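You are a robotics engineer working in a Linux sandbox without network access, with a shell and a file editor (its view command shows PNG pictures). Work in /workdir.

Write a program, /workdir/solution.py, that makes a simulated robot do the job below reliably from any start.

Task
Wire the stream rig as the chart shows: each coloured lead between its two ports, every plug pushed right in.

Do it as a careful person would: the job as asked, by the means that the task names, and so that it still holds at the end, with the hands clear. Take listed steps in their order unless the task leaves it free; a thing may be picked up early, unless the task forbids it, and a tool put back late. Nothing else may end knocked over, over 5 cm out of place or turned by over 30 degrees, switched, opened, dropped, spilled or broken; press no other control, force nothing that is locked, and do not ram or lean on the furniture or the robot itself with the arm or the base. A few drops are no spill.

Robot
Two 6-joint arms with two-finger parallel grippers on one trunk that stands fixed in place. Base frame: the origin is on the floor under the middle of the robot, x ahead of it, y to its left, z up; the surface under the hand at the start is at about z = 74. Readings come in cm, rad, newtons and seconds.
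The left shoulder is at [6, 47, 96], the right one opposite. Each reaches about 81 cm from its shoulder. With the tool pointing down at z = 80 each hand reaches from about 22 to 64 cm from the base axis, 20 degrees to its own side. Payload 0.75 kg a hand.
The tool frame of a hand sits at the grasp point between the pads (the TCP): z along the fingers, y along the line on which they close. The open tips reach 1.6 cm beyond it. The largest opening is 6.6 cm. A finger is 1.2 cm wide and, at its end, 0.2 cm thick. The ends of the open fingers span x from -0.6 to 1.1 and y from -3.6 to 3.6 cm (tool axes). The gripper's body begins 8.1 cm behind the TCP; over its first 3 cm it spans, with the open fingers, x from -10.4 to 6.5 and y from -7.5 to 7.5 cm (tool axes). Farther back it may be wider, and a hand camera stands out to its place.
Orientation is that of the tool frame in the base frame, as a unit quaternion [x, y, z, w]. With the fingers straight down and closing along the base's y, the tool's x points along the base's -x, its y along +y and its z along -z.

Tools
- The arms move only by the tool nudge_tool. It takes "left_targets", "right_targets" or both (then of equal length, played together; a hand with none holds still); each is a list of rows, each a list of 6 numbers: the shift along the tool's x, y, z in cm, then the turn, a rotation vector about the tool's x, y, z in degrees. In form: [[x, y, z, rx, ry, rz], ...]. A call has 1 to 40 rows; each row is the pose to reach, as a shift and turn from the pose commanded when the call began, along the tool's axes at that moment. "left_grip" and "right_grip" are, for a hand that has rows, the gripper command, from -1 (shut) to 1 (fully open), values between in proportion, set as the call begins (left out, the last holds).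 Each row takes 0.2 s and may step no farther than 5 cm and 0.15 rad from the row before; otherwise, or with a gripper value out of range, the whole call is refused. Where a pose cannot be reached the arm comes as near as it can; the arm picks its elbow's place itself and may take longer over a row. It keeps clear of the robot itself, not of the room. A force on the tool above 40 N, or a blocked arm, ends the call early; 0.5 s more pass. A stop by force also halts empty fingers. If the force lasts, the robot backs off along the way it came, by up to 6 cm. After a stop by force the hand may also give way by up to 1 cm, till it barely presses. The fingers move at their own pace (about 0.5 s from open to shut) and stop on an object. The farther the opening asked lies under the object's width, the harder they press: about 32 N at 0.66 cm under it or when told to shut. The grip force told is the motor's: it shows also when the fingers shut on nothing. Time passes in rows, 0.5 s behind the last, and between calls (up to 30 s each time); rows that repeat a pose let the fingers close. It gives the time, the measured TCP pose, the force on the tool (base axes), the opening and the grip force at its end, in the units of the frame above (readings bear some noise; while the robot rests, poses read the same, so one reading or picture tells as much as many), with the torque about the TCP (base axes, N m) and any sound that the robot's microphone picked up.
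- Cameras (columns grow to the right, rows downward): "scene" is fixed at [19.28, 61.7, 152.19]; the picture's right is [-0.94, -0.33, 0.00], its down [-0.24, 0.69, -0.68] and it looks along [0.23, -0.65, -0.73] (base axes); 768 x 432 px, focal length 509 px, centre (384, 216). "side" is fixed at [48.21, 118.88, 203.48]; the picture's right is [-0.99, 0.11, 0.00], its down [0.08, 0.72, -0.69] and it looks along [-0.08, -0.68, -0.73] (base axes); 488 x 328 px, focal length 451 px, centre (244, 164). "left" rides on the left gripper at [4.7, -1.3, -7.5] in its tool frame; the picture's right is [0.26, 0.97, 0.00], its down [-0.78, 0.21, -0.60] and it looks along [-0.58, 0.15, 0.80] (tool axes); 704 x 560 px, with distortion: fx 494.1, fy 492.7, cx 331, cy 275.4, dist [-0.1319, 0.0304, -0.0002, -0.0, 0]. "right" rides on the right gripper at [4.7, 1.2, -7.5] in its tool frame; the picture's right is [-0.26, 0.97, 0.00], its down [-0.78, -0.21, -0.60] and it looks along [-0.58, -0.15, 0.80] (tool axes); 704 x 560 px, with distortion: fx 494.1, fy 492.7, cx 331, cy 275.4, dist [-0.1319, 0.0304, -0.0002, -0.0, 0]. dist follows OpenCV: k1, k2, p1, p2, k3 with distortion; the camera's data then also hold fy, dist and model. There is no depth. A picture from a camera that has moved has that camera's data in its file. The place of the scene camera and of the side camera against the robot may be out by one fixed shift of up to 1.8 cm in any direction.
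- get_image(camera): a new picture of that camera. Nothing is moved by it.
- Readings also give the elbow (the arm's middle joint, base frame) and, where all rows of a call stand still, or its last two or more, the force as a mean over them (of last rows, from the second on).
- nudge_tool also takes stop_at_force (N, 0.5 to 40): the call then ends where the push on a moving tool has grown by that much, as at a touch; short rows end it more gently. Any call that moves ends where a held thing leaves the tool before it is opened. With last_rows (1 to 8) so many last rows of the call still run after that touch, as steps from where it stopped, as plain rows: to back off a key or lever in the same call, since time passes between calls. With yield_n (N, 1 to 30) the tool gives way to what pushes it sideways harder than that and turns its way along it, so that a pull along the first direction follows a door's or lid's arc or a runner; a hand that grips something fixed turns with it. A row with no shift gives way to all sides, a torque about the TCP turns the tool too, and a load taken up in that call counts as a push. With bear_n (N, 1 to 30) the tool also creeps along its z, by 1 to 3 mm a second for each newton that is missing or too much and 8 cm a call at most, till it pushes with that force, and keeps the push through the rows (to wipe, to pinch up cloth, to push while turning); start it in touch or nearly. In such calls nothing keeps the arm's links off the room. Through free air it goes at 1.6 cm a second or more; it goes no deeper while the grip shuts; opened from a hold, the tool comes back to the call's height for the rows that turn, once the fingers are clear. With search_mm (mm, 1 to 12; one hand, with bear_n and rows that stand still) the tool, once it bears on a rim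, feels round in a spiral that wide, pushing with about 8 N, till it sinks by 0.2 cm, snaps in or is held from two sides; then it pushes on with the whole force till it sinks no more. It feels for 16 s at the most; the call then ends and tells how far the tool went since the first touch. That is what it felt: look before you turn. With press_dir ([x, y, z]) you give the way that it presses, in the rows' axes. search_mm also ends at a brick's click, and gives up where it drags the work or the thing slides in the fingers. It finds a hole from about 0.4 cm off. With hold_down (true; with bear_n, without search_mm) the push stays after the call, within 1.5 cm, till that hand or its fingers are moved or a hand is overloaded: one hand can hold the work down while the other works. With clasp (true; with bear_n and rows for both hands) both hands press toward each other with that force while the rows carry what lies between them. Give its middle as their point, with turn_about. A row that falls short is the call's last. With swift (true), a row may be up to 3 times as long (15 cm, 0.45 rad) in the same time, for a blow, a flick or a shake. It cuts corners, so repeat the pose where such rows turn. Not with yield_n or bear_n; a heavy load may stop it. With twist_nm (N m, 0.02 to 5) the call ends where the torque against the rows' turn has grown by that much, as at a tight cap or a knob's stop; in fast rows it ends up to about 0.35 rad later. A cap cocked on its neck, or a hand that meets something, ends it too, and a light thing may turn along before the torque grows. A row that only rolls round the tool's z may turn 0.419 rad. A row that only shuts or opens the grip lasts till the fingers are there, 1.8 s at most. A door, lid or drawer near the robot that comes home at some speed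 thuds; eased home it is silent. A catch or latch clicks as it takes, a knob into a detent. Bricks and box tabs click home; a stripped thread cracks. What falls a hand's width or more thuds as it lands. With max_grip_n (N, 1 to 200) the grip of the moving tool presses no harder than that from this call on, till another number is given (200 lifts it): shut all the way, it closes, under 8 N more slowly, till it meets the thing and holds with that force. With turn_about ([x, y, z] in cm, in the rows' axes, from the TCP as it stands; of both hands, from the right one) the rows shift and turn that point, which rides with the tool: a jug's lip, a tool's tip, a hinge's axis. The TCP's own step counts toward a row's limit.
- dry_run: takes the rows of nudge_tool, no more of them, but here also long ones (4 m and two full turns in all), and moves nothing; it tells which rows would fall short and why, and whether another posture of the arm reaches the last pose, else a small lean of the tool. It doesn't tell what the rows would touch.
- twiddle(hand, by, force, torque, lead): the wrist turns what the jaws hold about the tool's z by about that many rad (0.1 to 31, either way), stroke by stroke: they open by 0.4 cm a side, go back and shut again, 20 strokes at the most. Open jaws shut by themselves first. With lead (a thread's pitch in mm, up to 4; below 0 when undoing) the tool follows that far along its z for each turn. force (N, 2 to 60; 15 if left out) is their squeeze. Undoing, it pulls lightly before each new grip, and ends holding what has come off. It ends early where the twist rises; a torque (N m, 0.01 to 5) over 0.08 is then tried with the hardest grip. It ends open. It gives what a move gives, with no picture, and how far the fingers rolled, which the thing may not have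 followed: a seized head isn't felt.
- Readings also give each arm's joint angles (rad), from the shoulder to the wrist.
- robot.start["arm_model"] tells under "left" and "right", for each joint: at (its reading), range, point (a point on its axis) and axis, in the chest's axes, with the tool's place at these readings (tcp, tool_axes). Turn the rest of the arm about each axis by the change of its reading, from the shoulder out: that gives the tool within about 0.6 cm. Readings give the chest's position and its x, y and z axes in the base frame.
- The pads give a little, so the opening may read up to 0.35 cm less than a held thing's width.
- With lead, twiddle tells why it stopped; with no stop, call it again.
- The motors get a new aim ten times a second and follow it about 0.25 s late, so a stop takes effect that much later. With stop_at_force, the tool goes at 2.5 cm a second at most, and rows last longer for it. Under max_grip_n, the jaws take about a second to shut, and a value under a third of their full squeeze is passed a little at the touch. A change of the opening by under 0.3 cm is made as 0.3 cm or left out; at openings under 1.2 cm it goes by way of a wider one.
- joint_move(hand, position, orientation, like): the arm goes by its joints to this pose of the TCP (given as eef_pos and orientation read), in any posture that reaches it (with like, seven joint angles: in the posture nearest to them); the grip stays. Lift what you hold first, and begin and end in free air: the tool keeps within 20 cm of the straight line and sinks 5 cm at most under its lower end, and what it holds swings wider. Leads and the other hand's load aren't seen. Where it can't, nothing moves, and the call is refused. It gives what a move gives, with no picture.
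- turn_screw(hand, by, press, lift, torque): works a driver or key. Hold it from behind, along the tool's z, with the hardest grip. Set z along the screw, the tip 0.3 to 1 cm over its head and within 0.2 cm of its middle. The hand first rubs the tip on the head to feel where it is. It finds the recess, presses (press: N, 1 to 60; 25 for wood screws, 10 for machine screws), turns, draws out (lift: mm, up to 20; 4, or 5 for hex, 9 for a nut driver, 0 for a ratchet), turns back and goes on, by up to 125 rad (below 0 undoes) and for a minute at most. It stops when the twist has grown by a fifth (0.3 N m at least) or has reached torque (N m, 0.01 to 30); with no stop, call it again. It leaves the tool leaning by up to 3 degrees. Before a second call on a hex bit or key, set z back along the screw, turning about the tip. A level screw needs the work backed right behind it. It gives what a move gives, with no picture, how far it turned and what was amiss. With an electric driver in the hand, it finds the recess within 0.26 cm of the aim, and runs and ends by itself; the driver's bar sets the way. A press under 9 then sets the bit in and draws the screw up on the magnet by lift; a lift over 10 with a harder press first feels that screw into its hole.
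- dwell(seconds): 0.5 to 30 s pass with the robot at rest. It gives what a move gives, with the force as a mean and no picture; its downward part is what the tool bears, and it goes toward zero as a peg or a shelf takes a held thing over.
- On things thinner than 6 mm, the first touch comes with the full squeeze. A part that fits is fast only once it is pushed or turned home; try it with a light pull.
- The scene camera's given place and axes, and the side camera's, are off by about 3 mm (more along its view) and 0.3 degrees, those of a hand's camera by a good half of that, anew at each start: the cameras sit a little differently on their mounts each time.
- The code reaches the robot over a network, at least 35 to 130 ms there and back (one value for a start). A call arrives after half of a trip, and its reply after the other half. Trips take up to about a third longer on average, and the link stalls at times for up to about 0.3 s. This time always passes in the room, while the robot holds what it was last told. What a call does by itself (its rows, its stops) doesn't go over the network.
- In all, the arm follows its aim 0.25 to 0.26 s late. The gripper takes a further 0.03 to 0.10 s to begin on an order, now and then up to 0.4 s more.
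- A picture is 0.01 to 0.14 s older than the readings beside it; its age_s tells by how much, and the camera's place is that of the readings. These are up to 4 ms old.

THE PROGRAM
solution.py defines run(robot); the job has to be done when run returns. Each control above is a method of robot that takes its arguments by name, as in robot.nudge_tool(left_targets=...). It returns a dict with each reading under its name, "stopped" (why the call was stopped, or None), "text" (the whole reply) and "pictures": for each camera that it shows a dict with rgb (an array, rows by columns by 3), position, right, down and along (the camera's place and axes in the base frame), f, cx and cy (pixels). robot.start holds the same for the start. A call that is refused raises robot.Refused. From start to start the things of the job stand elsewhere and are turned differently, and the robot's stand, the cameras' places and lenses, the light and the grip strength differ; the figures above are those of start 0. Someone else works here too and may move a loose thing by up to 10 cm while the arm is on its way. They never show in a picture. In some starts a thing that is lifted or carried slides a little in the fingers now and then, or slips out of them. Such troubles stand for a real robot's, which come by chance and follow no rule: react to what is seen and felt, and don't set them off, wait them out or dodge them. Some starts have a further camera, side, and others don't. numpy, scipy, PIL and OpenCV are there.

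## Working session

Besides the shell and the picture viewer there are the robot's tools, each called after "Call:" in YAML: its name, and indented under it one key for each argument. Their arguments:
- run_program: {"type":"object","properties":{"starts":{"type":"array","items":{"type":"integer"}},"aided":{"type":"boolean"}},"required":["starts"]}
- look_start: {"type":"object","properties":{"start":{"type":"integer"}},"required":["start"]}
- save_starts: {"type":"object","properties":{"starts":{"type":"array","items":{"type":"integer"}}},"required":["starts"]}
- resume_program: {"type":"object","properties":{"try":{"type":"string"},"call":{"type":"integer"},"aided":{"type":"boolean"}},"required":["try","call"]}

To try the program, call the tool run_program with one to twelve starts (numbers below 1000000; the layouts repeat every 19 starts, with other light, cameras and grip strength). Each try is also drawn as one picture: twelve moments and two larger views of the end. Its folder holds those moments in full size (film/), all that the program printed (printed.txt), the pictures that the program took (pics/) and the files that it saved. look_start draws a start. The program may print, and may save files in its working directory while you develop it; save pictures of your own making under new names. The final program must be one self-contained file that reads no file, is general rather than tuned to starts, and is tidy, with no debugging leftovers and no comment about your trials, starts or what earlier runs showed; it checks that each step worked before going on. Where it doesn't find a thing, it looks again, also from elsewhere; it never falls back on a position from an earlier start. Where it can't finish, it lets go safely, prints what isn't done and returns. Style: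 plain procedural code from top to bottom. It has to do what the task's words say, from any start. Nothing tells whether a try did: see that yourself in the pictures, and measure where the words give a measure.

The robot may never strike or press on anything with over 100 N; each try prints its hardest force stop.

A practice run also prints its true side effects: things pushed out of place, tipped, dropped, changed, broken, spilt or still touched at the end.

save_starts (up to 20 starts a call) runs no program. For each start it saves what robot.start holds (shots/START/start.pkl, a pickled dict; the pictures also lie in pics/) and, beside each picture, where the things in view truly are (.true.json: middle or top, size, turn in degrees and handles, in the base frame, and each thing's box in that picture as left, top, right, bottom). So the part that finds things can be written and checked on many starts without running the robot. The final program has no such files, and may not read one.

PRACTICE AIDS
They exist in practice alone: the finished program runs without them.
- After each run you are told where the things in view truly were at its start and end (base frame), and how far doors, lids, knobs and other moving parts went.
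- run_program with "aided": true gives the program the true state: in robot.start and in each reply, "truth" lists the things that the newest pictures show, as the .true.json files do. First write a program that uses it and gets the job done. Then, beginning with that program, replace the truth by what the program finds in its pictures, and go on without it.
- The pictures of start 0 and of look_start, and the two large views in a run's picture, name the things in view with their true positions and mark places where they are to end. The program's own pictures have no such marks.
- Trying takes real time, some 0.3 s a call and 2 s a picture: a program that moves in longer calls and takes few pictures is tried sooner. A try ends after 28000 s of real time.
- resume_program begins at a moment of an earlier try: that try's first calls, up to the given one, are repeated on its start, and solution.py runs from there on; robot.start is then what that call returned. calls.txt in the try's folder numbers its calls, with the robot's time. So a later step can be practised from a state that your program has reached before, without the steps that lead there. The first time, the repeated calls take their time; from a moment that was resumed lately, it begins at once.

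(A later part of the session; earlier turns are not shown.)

```bash
cd /workdir; ls; wc -l src/*.py; cat build.sh; cat src/1_core.py src/2_arm.py
```

```text
build.sh
dev
old
pics
runs
shots
solution.py
src
start0
view
  288 src/1_core.py
  256 src/2_arm.py
  195 src/3_plug.py
   93 src/4_table.py
  142 src/5_plan.py
  596 src/6_job.py
   75 src/debug_tail.py
 1645 total
#!/bin/bash
cd /workdir
python3 - "$1" <<'PY'
import sys,glob
s="\n\n".join(open(f).read().strip("\n")+"\n" for f in sorted(glob.glob('src/[0-9]_*.py')))
open('dev/sol.py','w').write(s)
open('solution.py','w').write(s+("" if sys.argv[1]=="final" else open('src/debug_tail.py').read()))
PY
python3 -c "import sys; sys.path.insert(0,'dev'); import sol"
from collections import Counter
from types import SimpleNamespace

import cv2
import numpy as np
from PIL import Image, ImageDraw, ImageFont
from scipy.spatial.transform import Rotation

TABLE_Z, PORT_Z, TOP_Z, DEPTH, WALL_X = 74.0, 4.05, 7.05, 10.6, 11.0
PITCH, BOX_GAP, RIG_WIDTH = 4.4, 1.0, 75.4
BOXES = [("CONSOLE", 8.05, 9.4, (170, 170, 160), ("LAN", "VIDEO")),
         ("CAPTURE", 8.04, 9.4, (76, 78, 80), ("VIDEO", "USB")),
         ("ROUTER", 8.09, 9.4, (40, 62, 88), ("LAN 1", "LAN 2")),
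         ("MINI PC", 9.01, 13.8, (42, 42, 42), ("LAN", "USB 1", "USB 2")),
         ("INTERFACE", 11.66, 13.8, (52, 78, 64), ("USB", "MIC", "PHONES")),
         ("PREAMP", 5.85, 6.8, (165, 148, 105), ("OUT",)),
         ("PHONES AMP", 5.78, 6.8, (78, 48, 34), ("IN",))]
LABEL_WIDTH = {"LAN": 2.84, "USB": 2.84, "MIC": 2.48, "OUT": 2.81, "IN": 1.4}
LETTERS = {"A": (1.05, -.024, 1.0), "B": (1.05, -.009, .895), "C": (1.05, -.009, .954), "D": (1.05, .002, .886),
           "E": (.969, .004, .815), "F": (.888, .03, .773), "H": (1.05, -.03, .872), "I": (.404, -.015, .211),
           "L": (.888, .008, .746), "M": (1.211, -.016, 1.018), "N": (1.05, -.017, .872), "O": (1.131, -.026, 1.018),
           "P": (.969, .004, .846), "R": (1.05, .01, .898), "S": (.969, -.029, .893), "T": (.888, -.005, .869),
           "U": (1.05, -.019, .879), "V": (.969, -.009, .91), "1": (.808, -.114, .474), "2": (.808, -.046, .711),
           " ": (.404, 0, 0)}
HOLES = {"LAN": (1.29, 0.91), "VIDEO": (1.52, 0.56), "USB": (1.33, 0.56), "JACK": (0.73, 0.73)}
TEXELS = 40
LENS = np.array([[494.0, 0, 380], [0, 494, 310], [0, 0, 1]])
SIZE = (800, 620)
PIXEL_RAYS = np.dstack([*np.meshgrid((np.arange(SIZE[0]) - 380) / 494, (np.arange(SIZE[1]) - 310) / 494),
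                        np.ones(SIZE[::-1])]).astype(np.float32)
FINGER = np.array([[-2.94, .73, -6], [-.26, 0, 1.52], [.76, 0, 1.52], [.71, .19, 1.63], [2.04, 3, -5], [-2.94, 5, -6]])
KNUCKLE = np.array([[2.07, 0, -5], [2.07, 6, -5], [-2.94, 6, -6], [-2.94, .73, -6]])


def turn(vector):
    return Rotation.from_rotvec(vector).as_matrix()


def frame(rotation=np.eye(3), position=(0, 0, 0)):
    pose = np.eye(4)
    pose[:3, :3], pose[:3, 3] = rotation, position
    return pose


def apply(pose, points):
    return np.asarray(points) @ pose[:3, :3].T + pose[:3, 3]


def inverse(pose):
    return frame(pose[:3, :3].T, -pose[:3, :3].T @ pose[:3, 3])


def shifted(pose, step):
    return frame(turn(step[3:]) @ pose[:3, :3], pose[:3, 3] + step[:3])


def step_between(start, goal):
    return np.r_[goal[:3, 3] - start[:3, 3], Rotation.from_matrix(goal[:3, :3] @ start[:3, :3].T).as_rotvec()]


def project(camera, points):
    local = (np.asarray(points) - camera[:3, 3]) @ camera[:3, :3]
    return local[..., :2] / np.maximum(local[..., 2:], 0.05) * LENS[0, 0] + LENS[:2, 2]


MOUNT = {"left": frame(Rotation.from_euler("ZYX", [75.12, 0, -36.62], degrees=True).as_matrix(), [4.71, -1.25, -7.57]),
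         "right": frame(Rotation.from_euler("ZYX", [104.85, 0, -36.62], degrees=True).as_matrix(), [4.71, 1.26, -7.46])}


def stamp(sheet, shape, y, height, width, tall, colour):
    """Paints a 0..1 shape, stretched to width x tall cm, on a sheet about the point (y, height)."""
    scale = np.array([width / shape.shape[1], tall / shape.shape[0]]) * TEXELS
    centre = np.array([40 - y, height]) * TEXELS
    corner = np.floor(centre - scale * shape.shape[::-1] / 2).astype(int) - 2
    size = np.ceil(scale * shape.shape[::-1]).astype(int) + 5
    soft = cv2.GaussianBlur(np.pad(shape, 20), (0, 0), 0.4 / scale[0], sigmaY=0.4 / scale[1])
    offset = centre - corner - scale * (np.array(soft.shape[::-1]) - 1) / 2
    alpha = cv2.warpAffine(soft, np.c_[np.diag(scale), offset], tuple(size))[..., None]
    area = sheet[corner[1]:corner[1] + size[1], corner[0]:corner[0] + size[0]]
    area += alpha * (np.float32(colour) - area)


def write(sheet, word, y, height, width, colour):
    cap = width / sum(LETTERS[letter][0] for letter in word)
    edge, middles = y + width / 2, []
    for letter in word:
        advance, offset, ink = LETTERS[letter]
        if ink:
            canvas = Image.new("L", (300, 300))
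            ImageDraw.Draw(canvas).text((20, 20), letter, fill=255, font=ImageFont.load_default(200), stroke_width=6)
            middles.append(edge - (advance / 2 + offset) * cap)
            stamp(sheet, np.float32(canvas.crop(canvas.getbbox())) / 255, middles[-1], height, ink * cap, 1.03 * cap, colour)
        edge -= advance * cap
    return middles


def draw_rig():
    front = np.full((12 * TEXELS, 80 * TEXELS, 3), 28, np.float32)
    top = front.copy()
    slab = np.ones((200, 800), np.float32)
    disc = cv2.circle(np.zeros((201, 201), np.float32), (100, 100), 100, 1, -1)
    ports, marks, edge = [], [], RIG_WIDTH / 2
    stamp(front, slab, 0, 1.25, 79.0, 1.0, (50, 32, 22))
    for name, name_width, width, colour, labels in BOXES:
        y = edge - width / 2
        edge -= width + BOX_GAP
        ink = (25, 25, 22) if sum(colour) > 400 else (175, 175, 165)
        stamp(front, slab, y, 4.85, width, 6.2, colour)
        stamp(top, slab, y, 0.2 + DEPTH / 2, width, DEPTH + 0.2, colour)
        for k in range(5):
            stamp(top, slab, y, 0.3 + 7.01 + 0.648 * k, 0.73 * width, 0.24, (22, 22, 20))
        marks += [(8.3, y + side * 0.365 * width, TOP_Z, 1.0, 1.8) for side in (-1, 1)]
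        marks += [(4.54, m, TOP_Z, 0.9, 1.0) for m in mirrored(top, name, y, 4.54, name_width, ink)]
        for k, label in enumerate(labels):
            at = y - (k - (len(labels) - 1) / 2) * PITCH
            kind = label.split()[0] if label.split()[0] in HOLES else "JACK"
            ports.append({"name": f"{name} {label}", "kind": kind, "y": at})
            (wide, tall), shape = HOLES[kind], disc if kind == "JACK" else slab
            stamp(front, shape, at, 0.3 + PORT_Z, wide + 0.14, tall + 0.14, (125, 125, 120))
            stamp(front, shape, at, 0.3 + PORT_Z, wide, tall, (28, 28, 28))
            marks.append((0, at, PORT_Z, wide / 2 + 0.25, tall / 2 + 0.25))
            size = LABEL_WIDTH.get(label, 3.69)
            marks += [(0, m, PORT_Z + 2.067, 0.6, 0.68) for m in mirrored(front, label, at, PORT_Z + 2.067, size, ink)]
            marks += [(1.155, m, TOP_Z, 0.6, 0.7) for m in mirrored(top, label, at, 1.155, size, ink)]
    return front, top, ports, np.array(marks)


def mirrored(sheet, word, y, height, width, colour):
    return write(sheet[::-1], word, y, (len(sheet) - 1) / TEXELS - 0.3 - height, width, colour)


FRONT, TOP, PORTS, MARKS = draw_rig()


def plane_points(camera, axis, level, rays=PIXEL_RAYS):
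    """Where the pixels' rays meet the plane on which a coordinate has the given level."""
    rays = rays @ np.float32(camera[:3, :3].T)
    reach = np.float32(level - camera[axis, 3]) / (rays[..., axis] + np.float32(1e-9))
    return np.float32(camera[:3, 3]) + rays * np.where(reach > 0, np.minimum(reach, 1e3), 1e3)[..., None]


def render_rig(camera, rays=PIXEL_RAYS, blur=1.0):
    picture, seen = np.zeros(rays.shape, np.float32), np.zeros(rays.shape[:2], bool)
    distance = np.hypot(camera[0, 3], camera[2, 3] - TOP_Z) * 1.15
    for sheet, axis, level, span in ((TOP, 2, TOP_Z, DEPTH), (FRONT, 0, 0, TOP_Z)):
        facing = (camera[axis, 3] - level) * (1 if axis else -1) / distance
        if facing < 0.05:
            continue
        points = plane_points(camera, axis, level, rays)
        along, across = points[..., 2 - axis], points[..., 1]
        inside = (along > 0) & (along < span) & (abs(across) < RIG_WIDTH / 2)
        sigma = 0.7 * blur * TEXELS * distance / LENS[0, 0]
        soft = cv2.GaussianBlur(sheet, (0, 0), sigma, sigmaY=sigma / max(facing, 0.25))
        picture[inside] = cv2.remap(soft, (40 - across) * TEXELS, (along + 0.3) * TEXELS, cv2.INTER_LINEAR)[inside]
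        seen |= inside
    return picture, seen


def finger_mask(hand, opening, margin):
    mask = np.zeros(SIZE[::-1], np.uint8)
    for side in (-1, 1):
        for part in (FINGER, KNUCKLE):
            outline = project(MOUNT[hand], (part + [0, opening / 2, 0]) * [1, side, 1])
            cv2.fillPoly(mask, [cv2.convexHull(np.int32(np.round(outline)))], 1)
    return cv2.dilate(mask, cv2.getStructuringElement(cv2.MORPH_ELLIPSE, (2 * margin + 1,) * 2)) > 0


def develop(picture, hand, opening):
    lens = np.array([[picture["f"], 0, picture["cx"]], [0, picture["fy"], picture["cy"]], [0, 0, 1]])
    maps = cv2.initUndistortRectifyMap(lens, np.array(picture["dist"], float), None, LENS, SIZE, cv2.CV_32FC1)
    rgb = cv2.remap(np.float32(picture["rgb"]), *maps, cv2.INTER_CUBIC)
    inside = cv2.remap(np.ones(picture["rgb"].shape[:2], np.uint8), *maps, cv2.INTER_NEAREST)
    inside = cv2.erode(inside, np.ones((5, 5), np.uint8)) > 0
    axes = Rotation.from_matrix(np.c_[picture["right"], picture["down"], picture["along"]]).as_matrix()
    return {"rgb": rgb, "grey": cv2.GaussianBlur(rgb.mean(2), (0, 0), 0.7), "hand": hand, "opening": opening,
            "free": inside & ~finger_mask(hand, opening, 9), "clear": inside & ~finger_mask(hand, opening, 6), "read": frame(axes, picture["position"])}


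def match_marks(view, camera, reach):
    drawn, seen = render_rig(camera)
    drawn, usable = drawn.mean(2), seen & view["free"]
    points, pixels = [], []
    for x, y, z, wide, tall in MARKS:
        up = np.array([1, 0, 0] if x else [0, 0, 1])
        corners = project(camera, [np.array([x, y + a * wide, z]) + b * tall * up for a, b in ((-1, -1), (1, -1), (1, 1), (-1, 1))])
        low, high = np.int32(corners.min(0)), np.int32(corners.max(0)) + 2
        if (low < reach).any() or (high + reach > SIZE).any() or cv2.contourArea(np.float32(corners)) < 90:
            continue
        window = np.s_[low[1]:high[1], low[0]:high[0]]
        shape = cv2.fillPoly(np.zeros(usable[window].shape, np.uint8), [np.int32(np.round(corners - low))], 1)
        mask = shape * usable[window]
        if mask.sum() < 0.7 * shape.sum() or drawn[window][mask > 0].std() < 3:
            continue
        scores = cv2.matchTemplate(view["grey"][low[1] - reach:high[1] + reach, low[0] - reach:high[0] + reach],
                                   drawn[window], cv2.TM_CCOEFF_NORMED, mask=mask)
        scores = np.nan_to_num(scores, nan=0, posinf=0, neginf=0)
        row, column = np.unravel_index(scores.argmax(), scores.shape)
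        if scores[row, column] < 0.72 or not (0 < row < 2 * reach and 0 < column < 2 * reach):
            continue
        fine = [(a - c) / (2 * (a - 2 * b + c) - 1e-9) for a, b, c in
                (scores[row, column - 1:column + 2], scores[row - 1:row + 2, column])]
        points.append((x, y, z))
        pixels.append(project(camera, (x, y, z)) + [column - reach, row - reach] + fine)
    return np.reshape(points, (-1, 3)), np.reshape(pixels, (-1, 2))


def fit_camera(guess, spread, camera, points, pixels, tolerances):
    stiffness = np.linalg.inv(spread)
    for tolerance in tolerances:
        now = project(camera, points)
        slopes = np.stack([(project(shifted(camera, 1e-4 * e), points) - now).ravel() / 1e-4 for e in np.eye(6)], 1)
        misses = np.linalg.norm(pixels - now, axis=1)
        weights = np.repeat(1 / (1 + (misses / tolerance) ** 2) ** 2, 2) / 0.6 ** 2
        evidence = slopes.T @ (slopes * weights[:, None])
        pull = slopes.T @ (weights * (pixels - now).ravel()) - stiffness @ step_between(guess, camera)
        camera = shifted(camera, np.linalg.solve(evidence + stiffness, pull))
    return camera, evidence, np.linalg.norm(pixels - project(camera, points), axis=1)


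def rough_camera(view, guess, reach):
    """Turns the camera so that the drawn rig, seen coarsely, lies on the pictured one."""
    small = cv2.resize(view["rgb"], None, fx=0.2, fy=0.2, interpolation=cv2.INTER_AREA)
    free = cv2.resize(np.float32(view["free"]), None, fx=0.2, fy=0.2, interpolation=cv2.INTER_AREA) > 0.99
    pad = reach // 5
    rays = np.dstack([*np.meshgrid((np.arange(-pad, 160 + pad) * 5 + 2 - 380) / 494, (np.arange(-pad, 124 + pad) * 5 + 2 - 310) / 494)])
    rays = np.float32(np.dstack([rays, np.ones(rays.shape[:2])]))

    def features(rgb):
        log = np.log(np.maximum(rgb, 0) + 12)
        return [log.mean(2), 3 * (log[..., 0] - log[..., 2]), 5 * (log[..., 1] - log.mean(2))]

    def slide(a, b):
        return cv2.matchTemplate(np.float32(a), np.float32(b), cv2.TM_CCORR)
    drawn, seen = render_rig(guess, rays, 4)
    count = slide(seen, free) + 1e-3
    cross = first = second = 0
    for a, b in zip(features(drawn), features(small)):
        a, b = (a - a[seen].mean()) * seen, (b - b[free].mean()) * free
        sum_a, sum_b = slide(a, free), slide(seen, b)
        cross += slide(a, b) - sum_a * sum_b / count
        first += slide(a * a, free) - sum_a ** 2 / count
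        second += slide(seen, b * b) - sum_b ** 2 / count
    scores = cross / np.sqrt(np.maximum(first * second, 1)) * np.minimum(count / (0.5 * count.max()), 1)
    row, column = np.unravel_index(scores.argmax(), scores.shape)
    shift = np.array([column - pad, row - pad]) * 5.0
    middle = np.mean(np.nonzero(seen[row:row + 124, column:column + 160] & free), 1)[::-1] * 5
    ray = np.r_[(middle + shift - LENS[:2, 2]) / 494, 1]
    points = plane_points(guess, 0, 1.0, np.float32(ray[None]))
    depth = np.linalg.norm(points[0] - guess[:3, 3]) / np.linalg.norm(ray)
    return shifted(guess, np.r_[guess[:3, :3] @ np.r_[shift / 494 * depth, 0], 0, 0, 0]), scores.max()


def locate(view, guess, spread, camera=None, reaches=(14, 5)):
    camera = guess if camera is None else camera
    for reach in reaches:
        points, pixels = match_marks(view, camera, reach)
        if len(points) < 2:
            return camera, np.zeros((6, 6)), np.zeros(0)
        camera, evidence, misses = fit_camera(guess, spread, camera, points, pixels, np.geomspace(2 * reach, max(1.5, reach / 4), 8))
    return camera, evidence, misses


JOINTS = [0, 1, 3, 4, 5, 6]
DOWN = np.diag([-1.0, 1.0, -1.0])


def attitude(tilt, yaw=0.0):
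    """The hand's orientation: fingers down, then swung forward by tilt and turned about the vertical by yaw."""
    return turn([0, 0, yaw]) @ turn([0, -tilt, 0]) @ DOWN


def load_arm(start, hand):
    model, chest = start["arm_model"][hand], frame(np.transpose(start["chest axes"]), start["chest position"])
    axes = np.array(model["axis"])[JOINTS] @ chest[:3, :3].T
    return {"at": np.array(model["at"])[JOINTS], "range": np.array(model["range"])[JOINTS],
            "points": apply(chest, np.array(model["point"])[JOINTS]), "axes": axes / np.linalg.norm(axes, axis=1)[:, None],
            "tool": chest @ frame(Rotation.from_matrix(np.transpose(model["tool_axes"])).as_matrix(), model["tcp"])}


def forward(arm, angles):
    """The tool's pose at these joint angles, the joints' places, and the tool's motion for a turn of each joint."""
    pose, points, axes = np.eye(4), [], []
    for point, axis, rotation in zip(arm["points"], arm["axes"], turn(arm["axes"] * (angles - arm["at"])[:, None])):
        points.append(apply(pose, point))
        axes.append(pose[:3, :3] @ axis)
        pose = pose @ frame(rotation, point - rotation @ point)
    pose = pose @ arm["tool"]
    return pose, np.array(points), np.vstack([np.cross(axes, pose[:3, 3] - np.array(points)).T, np.transpose(axes)])
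HANDS = ("left", "right")
SIDE = {"left": 1, "right": -1}
TRAVEL_Z = 9.5
HAND_BODY = np.array([[-10.6, 2.5, -8.1], [-10.6, 2.5, -14], [-3.5, 7.5, -8.1], [3.5, 7.5, -8.1], [6.5, 3, -8.1], [5, 3, -6.8]])
PRIOR = np.r_[8, 10, 0.05, 0.05, np.tile([0.03, 0.015, 0.015, 0.06, 0.05, 0.06] + [0.2] * 3 + [0.004] * 3, 2)]
JITTER = np.diag([0.04] * 3 + [0.0012] * 3) ** 2
PLAY = np.array([3.2, 12.5, 6.5, 2, 2.5, 2.5]) / 1000
STIFFNESS = np.array([80, 350, 300, 50, 120, 50]) * 100
RIG_GUESS = np.array([52.0, 0, TABLE_Z])


class Amiss(Exception):
    """A step did not work."""


def part(hand):
    return slice(4, 16) if hand == "left" else slice(16, 28)


def rig_pose(job):
    return frame(turn([0, 0, job.errors[3]]), RIG_GUESS + job.errors[:3])


def angles_of(job, hand):
    angles = np.array(job.reading[f"{hand}_joint angles"])[JOINTS]
    finer = solve(job.arms[hand], read_pose(job, hand), angles)
    return angles if finer is None or abs(finer - angles).max() > 0.1 else finer


def read_pose(job, hand):
    return frame(Rotation.from_quat(job.reading[f"{hand}_orientation"]).as_matrix(), job.reading[f"{hand}_eef_pos"])


def tool_pose(job, hand):
    """Where the hand truly is, in the rig's frame."""
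    return inverse(rig_pose(job)) @ forward(job.arms[hand], angles_of(job, hand) + job.errors[part(hand)][:6])[0]


def mount(job, hand):
    slip = job.errors[part(hand)][6:]
    return MOUNT[hand] @ frame(turn(slip[3:]), slip[:3])


def expected_camera(job, hand, angles, carried):
    """The camera's pose in the rig's frame and its slopes against the errors; carried is its read pose on the tool."""
    to_rig, own = inverse(rig_pose(job)), job.errors[part(hand)]
    tool, points, motion = forward(job.arms[hand], angles + own[:6])
    camera = to_rig @ tool @ carried @ frame(turn(own[9:]), own[6:9])
    axes, slopes = to_rig[:3, :3] @ motion[3:], np.zeros((6, 28))
    slopes[:3, :3], slopes[:, 3] = -to_rig[:3, :3], [camera[1, 3], -camera[0, 3], 0, 0, 0, -1]
    swing = np.cross(axes.T, camera[:3, 3] - apply(to_rig, points)).T
    slopes[:, part(hand)] = np.c_[np.vstack([swing, axes]), np.kron(np.eye(2), camera[:3, :3])]
    return camera, slopes


def calibrate(job, rounds):
    for _ in range(rounds):
        stiffness, pull = np.diag(PRIOR ** -2.0), -job.errors / PRIOR ** 2
        for hand, angles, carried, camera, weight in job.sightings:
            expected, slopes = expected_camera(job, hand, angles, carried)
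            miss = step_between(expected, camera)
            weight = weight / (1 + miss @ weight @ miss / 60) if len(job.sightings) > 8 else weight
            stiffness, pull = stiffness + slopes.T @ weight @ slopes, pull + slopes.T @ weight @ miss
        job.doubt = np.linalg.inv(stiffness)
        job.errors = job.errors + job.doubt @ pull


def study(job, hand, picture):
    """Finds where a hand's picture was taken from, and learns the arm's errors from it."""
    view, angles = develop(picture, hand, job.reading[f"{hand}_width"]), angles_of(job, hand)
    carried = inverse(forward(job.arms[hand], angles)[0]) @ view["read"]
    guess, slopes = expected_camera(job, hand, angles, carried)
    spread = slopes @ job.doubt @ slopes.T + JITTER
    vague = np.sqrt(np.trace(spread[:3, :3])) / 20 + np.sqrt(np.trace(spread[3:, 3:]))
    if vague < 0.02:
        camera, evidence, misses = locate(view, guess, 4 * spread, reaches=(10, 4))
    else:
        twists = (0, -0.06, 0.06, -0.12, 0.12) if vague > 0.06 else (0,)
        reach = int(np.clip(vague * 900, 40, 240)) // 5 * 5
        rough = max((rough_camera(view, guess @ frame(turn([0, 0, twist])), reach) for twist in twists), key=lambda found: found[1])
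        camera, evidence, misses = locate(view, guess, 4 * spread, rough[0], (20, 10, 4))
    view["marks"] = int((misses < 1).sum())
    view["sure"] = view["marks"] >= (3 if vague < 0.02 else 15) and view["marks"] > 0.6 * len(misses)
    view["camera"] = camera if view["sure"] else guess
    view["guess"] = guess
    if view["sure"]:
        job.sightings.append((hand, angles, carried, camera, evidence @ np.linalg.inv(np.eye(6) + JITTER @ evidence)))
        calibrate(job, 4 if vague > 0.02 else 1)
    return view


def look(job, hand):
    return study(job, hand, job.robot.get_image(camera=hand)["pictures"][hand])


def solve(arm, goal, angles):
    """The joint angles that bring the tool to the goal (base frame), or None."""
    for _ in range(40):
        pose, _, motion = forward(arm, angles)
        miss = step_between(pose, goal)
        if np.abs(miss * [1, 1, 1, 20, 20, 20]).max() < 0.003:
            return angles
        change = np.linalg.solve(motion, miss)
        angles = np.clip(angles + change * min(1, 0.4 / np.abs(change).max()), *arm["range"].T)
    return None


def posture(job, hand, goal, seed=None):
    """The true joint angles at which the hand is at the goal (rig frame) and how far the arm is stretched; None out of reach."""
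    arm, goal = job.arms[hand], rig_pose(job) @ goal
    wrist = apply(goal, [0, 0, -20]) - arm["points"][1]
    stretch = np.linalg.norm(wrist)
    if stretch > 60.3:
        return None, stretch
    if seed is None:
        swing = np.arctan2(abs(wrist[1]), wrist[0])
        seed = np.array([swing, 0.3, 1.8, 0, 1.0, swing])
        pose, _, motion = forward(arm, seed)
        seed[5] += motion[3:, 5] @ step_between(pose, goal)[3:]
    return solve(arm, goal, seed), stretch


def hand_points(opening):
    shares = np.linspace(0, 1, 9)[:, None]
    finger = np.vstack([FINGER[a] + shares * (FINGER[b] - FINGER[a]) for a, b in ((1, 0), (1, 5), (2, 4))]) + [0, opening / 2, 0]
    half = np.vstack([finger, HAND_BODY])
    return np.vstack([half, half * [1, -1, 1]])


def clearance(goal, opening):
    """The least gap between the hand and the rig, the wall or (the fingers apart) the table."""
    points = apply(goal, hand_points(opening))
    to_boxes = np.max([-points[:, 0], points[:, 2] - TOP_Z, abs(points[:, 1]) - RIG_WIDTH / 2 - 2], 0)
    return min(to_boxes.min(), WALL_X - 0.5 - points[:, 0].max(), apply(goal, HAND_BODY)[:, 2].min() - 0.8)


def strain(job, hand, goal, opening, margin=0.25):
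    """A cost for holding this pose: infinite if it can't be held, high near the arm's limits."""
    if clearance(goal, opening) < margin:
        return np.inf
    angles, stretch = posture(job, hand, goal)
    if angles is None or stretch > 59.9 or angles[4] < 0.22 or abs(angles[3]) > 2.2 or abs(angles[5]) > 2.85:
        return np.inf
    return max(0, stretch - 56) ** 2 / 4 + 12 * max(0, 0.55 - angles[4])


def nudge(job, hand, rows, opening=None, **options):
    if opening is not None:
        options[f"{hand}_grip"] = float(np.clip(opening / 3.3 - 1, -1, 1))
    try:
        job.reading = job.robot.nudge_tool(**{f"{hand}_targets": rows}, **options)
    except job.robot.Refused as refusal:
        raise Amiss(str(refusal))
    if job.reading["stopped"]:
        job.lag[hand] = np.zeros(6)
    return job.reading["stopped"]


def grip(job, hand, opening):
    nudge(job, hand, [[0.0] * 6], opening)
    return job.reading[f"{hand}_width"]


def drive(job, hand, aim, pace, opening=None):
    """Moves the joints' command to these angles, along a straight line of the tool."""
    arm = job.arms[hand]
    move = inverse(forward(arm, angles_of(job, hand) + job.lag[hand])[0]) @ forward(arm, aim)[0]
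    shift, spin = move[:3, 3], Rotation.from_matrix(move[:3, :3]).as_rotvec()
    count = int(min(40, max(1, np.ceil(np.linalg.norm(shift) / pace), np.ceil(np.linalg.norm(spin) / 0.12))))
    return nudge(job, hand, [(np.r_[shift, np.degrees(spin)] * k / count).tolist() for k in range(1, count + 1)], opening)


def angles_for(job, hand, goal):
    """The joint readings at which the hand is at the goal, on the way from where it is."""
    offsets, start = job.errors[part(hand)][:6], tool_pose(job, hand)
    angles, way = angles_of(job, hand) + offsets, step_between(start, goal)
    for share in np.linspace(0, 1, 2 + int(np.abs(way / [12, 12, 12, 0.4, 0.4, 0.4]).max()))[1:]:
        angles, _ = posture(job, hand, shifted(start, share * way), angles)
        if angles is None:
            raise Amiss(f"the {hand} hand can't reach {goal[:3, 3].round(1)}")
    return angles - offsets


def go(job, hand, goal, pace=3.0, opening=None):
    """One straight move to the goal, with each joint aimed beyond it by the lag that its friction causes."""
    angles = angles_for(job, hand, goal)
    change = angles - angles_of(job, hand)
    lag = np.where(abs(change) > 0.2 * PLAY, np.sign(change) * PLAY, np.clip(job.lag[hand], -PLAY, PLAY))
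    stop = drive(job, hand, angles + lag, pace, opening)
    if stop:
        raise Amiss(stop)
    job.lag[hand] = lag


def press(job, hand, goal, point, force, lag):
    """Aims the soft joints so that, with the hand at the goal, this point of the tool pushes straight at the rig."""
    angles = angles_for(job, hand, goal)
    tool, _, motion = forward(job.arms[hand], angles)
    push = rig_pose(job)[:3, 0] * force
    aim = angles + lag + motion.T @ np.r_[push, np.cross(tool[:3, :3] @ point, push)] / STIFFNESS
    if not drive(job, hand, aim, 0.35):
        job.lag[hand] = aim - angles_of(job, hand)


def creep(job, hand, goal, lag, senses, gain):
    """A short step in which each joint keeps its sense; gives the lag anew, as the joints that moved have shown it."""
    before = angles_of(job, hand)
    press(job, hand, goal, np.zeros(3), 0, lag)
    return lag + gain * ((angles_of(job, hand) - before) * senses > 0.0008) * (job.lag[hand] - lag)


def settle(job, hand, goal, tolerance=0.15, tries=4, pace=3.0, opening=None):
    """Moves to the goal and corrects till the hand is within the tolerance; gives the distance that is left."""
    for _ in range(tries):
        go(job, hand, goal, pace, opening)
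        left, opening = np.linalg.norm(tool_pose(job, hand)[:3, 3] - goal[:3, 3]), None
        if left < tolerance:
            break
    return left


def raised(pose, height):
    return frame(pose[:3, :3], [*pose[:2, 3], max(pose[2, 3], height)])


def swing(job, hand, goal, pace=3.0, opening=None):
    """A move through free air; a wide turn goes by way of the posture that lies halfway."""
    here, there = tool_pose(job, hand), posture(job, hand, goal)[0]
    if there is not None:
        now = angles_of(job, hand) + job.errors[part(hand)][:6]
        if abs(there - now).max() > 1.8:
            halfway = inverse(rig_pose(job)) @ forward(job.arms[hand], (now + there) / 2)[0]
            go(job, hand, frame(halfway[:3, :3], (here + goal)[:3, 3] / 2 + [-2, 0, 2]), pace, opening)
    go(job, hand, goal, pace, opening)


def travel(job, hand, goal, opening=None):
    """Takes the empty hand over the leads to the goal."""
    here = tool_pose(job, hand)
    if here[2, 3] < TRAVEL_Z - 1.5:
        go(job, hand, raised(here, TRAVEL_Z))
    if goal[2, 3] < TRAVEL_Z - 1.5:
        swing(job, hand, raised(goal, TRAVEL_Z), 4.0, opening)
    swing(job, hand, goal, 4.0, opening)


def park(job, hand):
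    """Takes the hand up out of the other's way, to where its camera looks straight down on its half of the table."""
    side = SIDE[hand]
    goal = frame(np.diag([-side, side, -1.0]), [-13.2, 20 * side, 51]) @ inverse(MOUNT[hand])
    if np.linalg.norm(tool_pose(job, hand)[:3, 3] - goal[:3, 3]) > 4:
        travel(job, hand, goal, 6.6)


def take_turn(job, hand):
    park(job, HANDS[hand == "left"])
```

```bash
cd /workdir; cat src/5_plan.py; cat src/debug_tail.py
```

```text
APEX_X, LAID_X, LAID_SPAN, DRAG_SPAN = -26.0, -10.0, 7.0, 16.5
PLACES = np.arange(-39, 39.1, 1.5)
BEAM = 200


def shoulder(job, hand):
    return apply(inverse(rig_pose(job)), job.arms[hand]["points"][1])


def stretching(stretch):
    return np.where(stretch < 59, np.maximum(0, stretch - 55) ** 2 / 12, 12)


def reach_costs(job, x, y, yaw=0.0):
    """A rough cost for holding a plug at these places, for each hand and lean (the last axis)."""
    return np.stack([awkward + stretching(np.hypot(x - back * np.cos(yaw) - shoulder(job, hand)[0], y - back * np.sin(yaw) - shoulder(job, hand)[1]))
                     for hand in HANDS for back, awkward in ((5.5, 0), (9.5, 0.05), (14, 0.3))], -1)


def lift_costs(job, y):
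    """A rough cost for holding a whole lead up over these places, for each hand (the last axis)."""
    shoulders = np.array([shoulder(job, hand) for hand in HANDS])
    return stretching(np.sqrt((APEX_X + 12 - shoulders[:, 0]) ** 2 + (abs(y[:, None] - shoulders[:, 1]) - 14) ** 2 + (36 - shoulders[:, 2]) ** 2))


def hemmed(state, rig, x, y):
    """How badly the seated plugs and the cables that hang from them hem in a plug that lies at this place, for each state."""
    near = np.clip((x + 8) / 3, 0, 1)[:, None]
    return ((1.5 + 4.5 * near) * np.clip(1 - abs(y[:, None] - rig.homes) / (2.8 + 2.7 * near), 0, 1) * state["seated"]).sum(1)


def overlap(first, second):
    return np.maximum(0, np.minimum(first[..., 1], second[..., 1]) - np.maximum(first[..., 0], second[..., 0]))


def unfinished(state):
    return ~(state["seated"][:, ::2] & state["seated"][:, 1::2])


def pulling(span, outward):
    """The cost of seating a lead's first plug, by how far it then is from its mate and how far it moves away from it."""
    return 0.14 * np.maximum(0, span - DRAG_SPAN) + 0.3 * (span > DRAG_SPAN) + 0.8 * np.clip(-outward - 1, 0, 10)


def outlook(state, rig):
    """A rough cost of what lies ahead: leads that are out of place, that cover others or that lie where others are to go."""
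    y, extent, waiting = state["y"], state["extent"], ~(state["seated"][:, ::2] | state["seated"][:, 1::2])
    pulls = pulling((rig.homes - y[:, np.arange(len(rig.homes)) ^ 1]) * rig.ends, (rig.homes - y) * rig.ends)
    pairs = waiting[..., None] & waiting[:, None] & ~np.eye(waiting.shape[1], dtype=bool)
    in_way = np.minimum(overlap(extent[:, :, None], rig.beds) / 3, 1) * pairs
    return ((np.minimum(np.minimum(pulls[:, ::2], pulls[:, 1::2]), 1.2) * waiting).sum(1) + 0.4 * np.minimum(in_way, in_way.swapaxes(1, 2)).sum((1, 2))
            + 0.3 * in_way.max(2).sum(1) + 0.5 * (state["under"].any(2) & waiting).sum(1))


def branch(states, allowed):
    """A copy of a state for each move that is allowed in it, and the moves."""
    parent, *move = np.nonzero(allowed)
    return {key: values[parent] for key, values in states.items()}, np.arange(len(parent)), *move


def lay(state, rig, lead, extent, move):
    """Notes a move after which this lead lies uppermost, across this stretch of the table; gives how far it overlaps each unfinished lead."""
    rows = np.arange(len(lead))
    covered = overlap(extent[:, None], state["extent"])
    covered[rows, lead] = 0
    state["extent"][rows, lead], state["moved"][rows, lead] = extent, True
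    state["under"][rows, lead], state["under"][rows, :, lead] = False, covered > 1.8
    state["moves"][rows, (state["moves"][..., 0] < 0).argmax(1)] = move
    return covered * unfinished(state)


def seatings(job, rig, states):
    """All states that seating one more plug leads to."""
    state, rows, plug = branch(states, ~states["seated"])
    x, y, yaw, seated = (state[key] for key in ("x", "y", "yaw", "seated"))
    lead, mate, end, home = plug // 2, plug ^ 1, rig.ends[plug], rig.homes[plug]
    first, span, fresh = ~seated[rows, mate], (home - y[rows, mate]) * end, ~state["moved"][rows, lead]
    reach = reach_costs(job, x[rows, plug], y[rows, plug], yaw[rows, plug]) + rig.at_port[plug]
    state["cost"] += (np.minimum(reach.min(1), rig.at_port[plug].min(1) + 2) + hemmed(state, rig, x[rows, plug], y[rows, plug])
                      + first * (pulling(span, (home - y[rows, plug]) * end) + (seated[:, ::2] ^ seated[:, 1::2]).sum(1))
                      + fresh * (rig.awkward[plug] + (rig.crowded[plug] * ~state["moved"]).sum(1))
                      + (state["under"][rows, lead] * (0.7 + 3 * unfinished(state))).sum(1))
    rest = np.clip(span, LAID_SPAN - 1, DRAG_SPAN)
    ahead = np.minimum(x[rows, mate] - 0.45 * (x[rows, plug] + 1.4), np.minimum(-3, np.sqrt(225 - (rest - 2) ** 2) - 16))
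    for values, new in ((x, ahead), (y, home - end * rest), (yaw, -end * np.clip(0.075 * rest - 0.045 * ahead - 0.35, 0, 1.05))):
        values[rows, mate] = np.where(first, new, values[rows, mate])
    y[rows, plug], seated[rows, plug] = home, True
    before, after = state["extent"][rows, lead], np.sort(np.c_[home, y[rows, mate]], 1) + [-1.5, 1.5]
    swept = overlap(np.c_[np.minimum(before, after)[:, 0], np.maximum(before, after)[:, 1]][:, None], state["extent"]) * unfinished(state)
    swept[rows, lead] = 0
    covered = lay(state, rig, lead, after, np.c_[plug, np.full(len(plug), np.nan)])
    state["cost"] += (0.6 * np.minimum(covered, 4) + 0.12 * first[:, None] * np.minimum(swept, 8)).sum(1)
    return state | {"total": state["cost"] + outlook(state, rig)}


def carryings(job, rig, states):
    """All states that carrying one whole lead to another place leads to."""
    seated = states["seated"]
    free = ~(seated[:, ::2] | seated[:, 1::2]) & (~(seated[:, ::2] ^ seated[:, 1::2]).any(1) | ~states["moved"].any(1))[:, None]
    state, rows, lead, place = branch(states, free[..., None] & np.isfinite(PLACES))
    plugs, goal, fresh = 2 * lead[:, None] + [0, 1], PLACES[place], ~state["moved"][rows, lead]
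    x, y, sides = np.full(len(lead), LAID_X), state["y"][rows[:, None], plugs].mean(1), goal[:, None] + [LAID_SPAN / 2, -LAID_SPAN / 2]
    reach = lift_costs(job, y) + rig.at_place[place]
    state["cost"] += (1 + reach.min(1) + fresh * rig.tiresome[lead] + sum(hemmed(state, rig, x, side) for side in sides.T) / 2
                      + 0.05 * np.maximum(0, abs(goal) - 35) + (state["under"][rows, lead] * (2 + 4 * unfinished(state))).sum(1))
    for key, new in (("x", LAID_X), ("y", sides), ("yaw", 0)):
        state[key][rows[:, None], plugs] = new
    covered = lay(state, rig, lead, sides[:, ::-1] + [-1.2, 1.2], np.c_[2 * lead, goal])
    state["cost"] += np.minimum(0.3 * covered, 1.2).sum(1)
    return state | {"total": state["cost"] + outlook(state, rig)}


def best_states(groups, count):
    """The cheapest of these states, leaving out those that are nearly alike."""
    states = {key: np.concatenate([group[key] for group in groups]) for key in groups[0]}
    order = np.argsort(states["total"])
    traits = np.c_[(states["y"][:, ::2] / 4).round(), states["seated"], states["moved"]][order]
    keep = order[np.sort(np.unique((traits @ np.sin(np.arange(traits.shape[1]) + 1)).round(6), return_index=True)[1])[:count]]
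    return {key: values[keep] for key, values in states.items()}


def plan(job, table):
    """The moves that wire the rig without burying or tangling a lead: (plug, None) seats a plug, (plug, y) carries its lead to y."""
    plugs = table.plugs
    homes = np.float32([PORTS[plug["port"]]["y"] for plug in plugs])
    x, y, _ = np.float32([[middle(plug) for plug in plugs]]).transpose(2, 0, 1)
    yaw = np.float32([[heading(plug["pose"]) for plug in plugs]])
    rig = SimpleNamespace(homes=homes, ends=np.resize(np.int8([1, -1]), len(plugs)), beds=homes.reshape(-1, 2)[:, ::-1] + np.float32([-1.5, 1.5]),
                          at_port=reach_costs(job, -1.4, homes), at_place=lift_costs(job, PLACES), crowded=table.crowded,
                          awkward=np.array([1.2 * job.misses[plug["port"]] + 2 * (abs(plug["pose"][2, 2]) < 0.5) for plug in plugs]) + 4 * (abs(yaw[0]) > 1.75),
                          tiresome=np.array([0.5 * job.carries[colour] + 2 * (line[len(line) // 2, 0] < TABLE_EDGE - 0.5) for colour, line in table.lines.items()]))
    states = {"x": x, "y": y, "yaw": yaw, "extent": np.float32([[(line[:, 1].min() - 0.6, line[:, 1].max() + 0.6) for line in table.lines.values()]]),
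              "seated": np.array([[plug["port"] in job.gaps for plug in plugs]]), "moved": np.zeros((1, len(plugs) // 2), bool),
              "under": table.under[None], "cost": np.zeros(1), "moves": np.full((1, 5 * len(plugs), 2), -1, np.float32)}
    while not states["seated"].all():
        wired = [seatings(job, rig, states)]
        for _ in range(4):
            states = best_states([carryings(job, rig, states)], BEAM // 3)
            wired.append(seatings(job, rig, states))
        states = best_states(wired, BEAM)
    job.plan_cost = states["total"][0] if "total" in states else 0
    return [(plugs[int(plug)], None if np.isnan(y) else y) for plug, y in states["moves"][0] if plug >= 0]

# ---------------- development wrapper ----------------
import resource, pickle, time, sys, traceback
np.set_printoptions(precision=2, suppress=True, linewidth=200)
_LOG, _TR, _JOB, _V, _TABLES = [], open("trace.txt", "w"), [], [], []
def _t(*a): print(*a, file=_TR, flush=True)
def _ypr(p): return np.degrees(Rotation.from_matrix(p[:3, :3]).as_euler("ZYX"))
def _wrap(name, after=None, before=None):
    f = globals()[name]
    def g(*a, **k):
        if before: before(*a, **k)
        r = f(*a, **k)
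        if after: after(r, *a, **k)
        return r
    globals()[name] = g
def _caller():
    n = [f.name for f in traceback.extract_stack() if f.name not in ("g", "_caller", "<lambda>", "drive", "next_step", "<listcomp>") and not f.name.startswith("_a")]
    return "/".join(n[n.index("_run") + 2:][-3:]) if "_run" in n else ""
def _a_study(v, job, hand, pic):
    if not _JOB: _JOB.append(job)
    ok, jpg = cv2.imencode(".jpg", pic["rgb"], [cv2.IMWRITE_JPEG_QUALITY, 98, cv2.IMWRITE_JPEG_SAMPLING_FACTOR, cv2.IMWRITE_JPEG_SAMPLING_FACTOR_444])
    _LOG.append(dict(tag=_caller(), hand=hand, pic={k: x for k, x in pic.items() if k != "rgb"}, png=jpg, camera=v["camera"], tool=v["camera"] @ inverse(mount(job, hand)),
                     width=job.reading[hand + "_width"], gaps=dict(job.gaps), held=job.held and dict(job.held), fits=[], errors=job.errors.copy(), clock=job.reading["clock"]))
    v["id"] = len(_LOG) - 1
    d = step_between(v["guess"], v["camera"]) if "guess" in v else np.zeros(6)
    _t(f"   pic {v['id']} {hand[0]} {_LOG[-1]['tag']} marks {v['marks']} {v['sure']}", d[:3])
def _a_nudge(stop, job, hand, rows, opening=None, **k):
    r = job.reading; T = tool_pose(job, hand); e = Rotation.from_matrix(T[:3, :3] @ DOWN.T).as_euler("ZXY", degrees=True)
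    extra = " ".join(l for l in r["text"].split("\n") if not l.startswith(("left", "right", "chest", "clock", "stop")))
    if job.held and job.held["hand"] == hand:
        P = T @ job.held["pose"]; extra += f" | tip {apply(P, [PLUGS[job.held['kind']]['tip'], 0, 0]) - seat(job.held['port'])[:3, 3]} {_ypr(P).round(1)}"
    _t(f"      {r['clock']:.1f} {hand[0]} {_caller()}", T[:3, 3], (e * [1, 1, -1]).round(0), "F", np.round(r[hand + "_contact_force"]), "w", r[hand + "_width"], (stop or "")[:80], extra)
def _nm(p): return ("K" if p["colour"] == "black" else p["colour"][0].upper()) + ("lr"[p["port"] != _JOB[0].wiring.index(p["colour"])] if "port" in p else "")
def _pl(p): return f"{_nm(p)}({middle(p)[0]:.1f},{middle(p)[1]:.1f},{heading(p['pose']) * 57.3:.0f}{'E' * int(abs(p['pose'][2, 2]) < .5)};{p.get('worth', 0):.2f})"
def _a_note(r, job, views):
    for v in views: _LOG[v["id"]]["fits"] += [(p["kind"], p["pose"], 1) for ps in job.loose.values() for p in ps]
    _t("   loose", " ".join(_pl(p) for ps in job.loose.values() for p in ps), "lacking", r)
_FITS = []
def _a_fit(fit, v, *a, **k): _FITS.append((v["id"], fit)); del _FITS[:-12]
def _best(n):
    k, fit = max([f for f in _FITS[-n:] if f[0] == _FITS[-1][0]], key=lambda f: f[1]["match"]); _LOG[k]["fits"].append((fit["kind"], fit["pose"], fit["match"]))
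    return f"at {fit['pose'][:3, 3]} ypr {_ypr(fit['pose']).round(1)} match {fit['match']:.2f} seen {fit['seen']:.2f}"
def _a_gap(r, job, v, port, outs):
    s = _best(len(outs))
    if len(outs) > 1 or r is None or r > 0.3: _t("   gap", "near" if len(outs) > 1 else "far", job.wiring[port], port, r and round(r, 2), s)
def _a_plan(r, job, T):
    cs = [_nm(p)[0] for p in T.plugs[::2]]
    _TABLES.append(dict(plugs=T.plugs, lines=T.lines, under=T.under, crowded=T.crowded, pics=[k for k, e in enumerate(_LOG) if e["tag"].startswith("survey/look")][-2:], gaps=dict(job.gaps), clock=job.reading["clock"]))
    _t(f"   plan #{len(_TABLES) - 1} {getattr(job, 'plan_cost', 0):.1f}", " ".join(_nm(p) + ("" if y is None else ">%d" % y) for p, y in r),
       "| un", *[f"{cs[a]}<{cs[b]}" for a, b in zip(*np.nonzero(T.under))])
def _a_again(r, job, plug, hand, tilt):
    _LOG[r[1]["id"]]["fits"].append((r[0]["kind"], r[0]["pose"], 1)); _t("   again", _pl(r[0]), "z", r[0]["pose"][2, 3].round(2), _ypr(r[0]["pose"]).round(0))
_wrap("study", _a_study); _wrap("nudge", _a_nudge); _wrap("note_plugs", _a_note); _wrap("fit_plug", _a_fit); _wrap("gap_at", _a_gap); _wrap("plan", _a_plan); _wrap("find_again", _a_again)
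_wrap("see_held", lambda r, job: _t("   held", _best(12), "shift", (inverse(_V[0]) @ job.held["pose"])[:3, 3], _ypr(inverse(_V[0]) @ job.held["pose"]).round(1)), lambda job: _V.__setitem__(slice(None), [job.held["pose"]]))
_wrap("move_plug", before=lambda job, table, plug, place=None: _t(f"== {job.reading['clock']:.0f}s", _pl(plug)))
_wrap("carry", before=lambda job, table, colour, y: _t(f"== {job.reading['clock']:.0f}s carry {colour} %.0f,%.0f>%.0f" % (*table.lines[colour][len(table.lines[colour]) // 2], y)))
_wrap("tug", before=lambda job, table, plug: _t("   drag"))
_wrap("take_cable", before=lambda job, colour, hand, route: _t("   pinch", hand, route[0][:3, 3], route[-1][:3, 3]))
_wrap("push_again", before=lambda job, port: _t(f"== {job.reading['clock']:.0f}s push_again", port, job.gaps[port]))
_wrap("take_hold", before=lambda job, hand, plug, tilt, room, entry=None, lift=0.2: _t("   take", hand, round(np.degrees(tilt)), np.array(room), lift))
_wrap("overlay", lambda r, view, plug: (r[0] is not None or r[1]) and _t("   overlay", view["id"], r[0] is not None and "%.1f,%.1f" % tuple(r[0][:2]), "%.1f" % r[1]))
_wrap("put_down", before=lambda job, place=None: _t("   put", None if place is None else "%.1f,%.1f,%d" % (*middle(job.held | {"pose": place})[:2], heading(place) * 57.3)))
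_wrap("shove", lambda r, job, trim, lag: _t("   shove", job.held["port"], job.held["kind"], r))
_init = Amiss.__init__
def _amiss(self, *a): _t("!! AMISS", *a); _init(self, *a)
Amiss.__init__ = _amiss
_main = run
def _run(robot):
    t = time.time()
    try: _main(robot)
    finally:
        pickle.dump(_LOG, open("log.pkl", "wb")); pickle.dump(_TABLES, open("tables.pkl", "wb"))
        print(f"real {time.time() - t:.0f}s cpu {time.process_time():.0f}s pics {len(_LOG)} rss {resource.getrusage(resource.RUSAGE_SELF).ru_maxrss // 1024}")
        if _JOB: _t("rig", rig_pose(_JOB[0])[:3, 3], _JOB[0].errors[3], "gaps", {k: round(g, 2) for k, g in sorted(_JOB[0].gaps.items())})
run = _run
```

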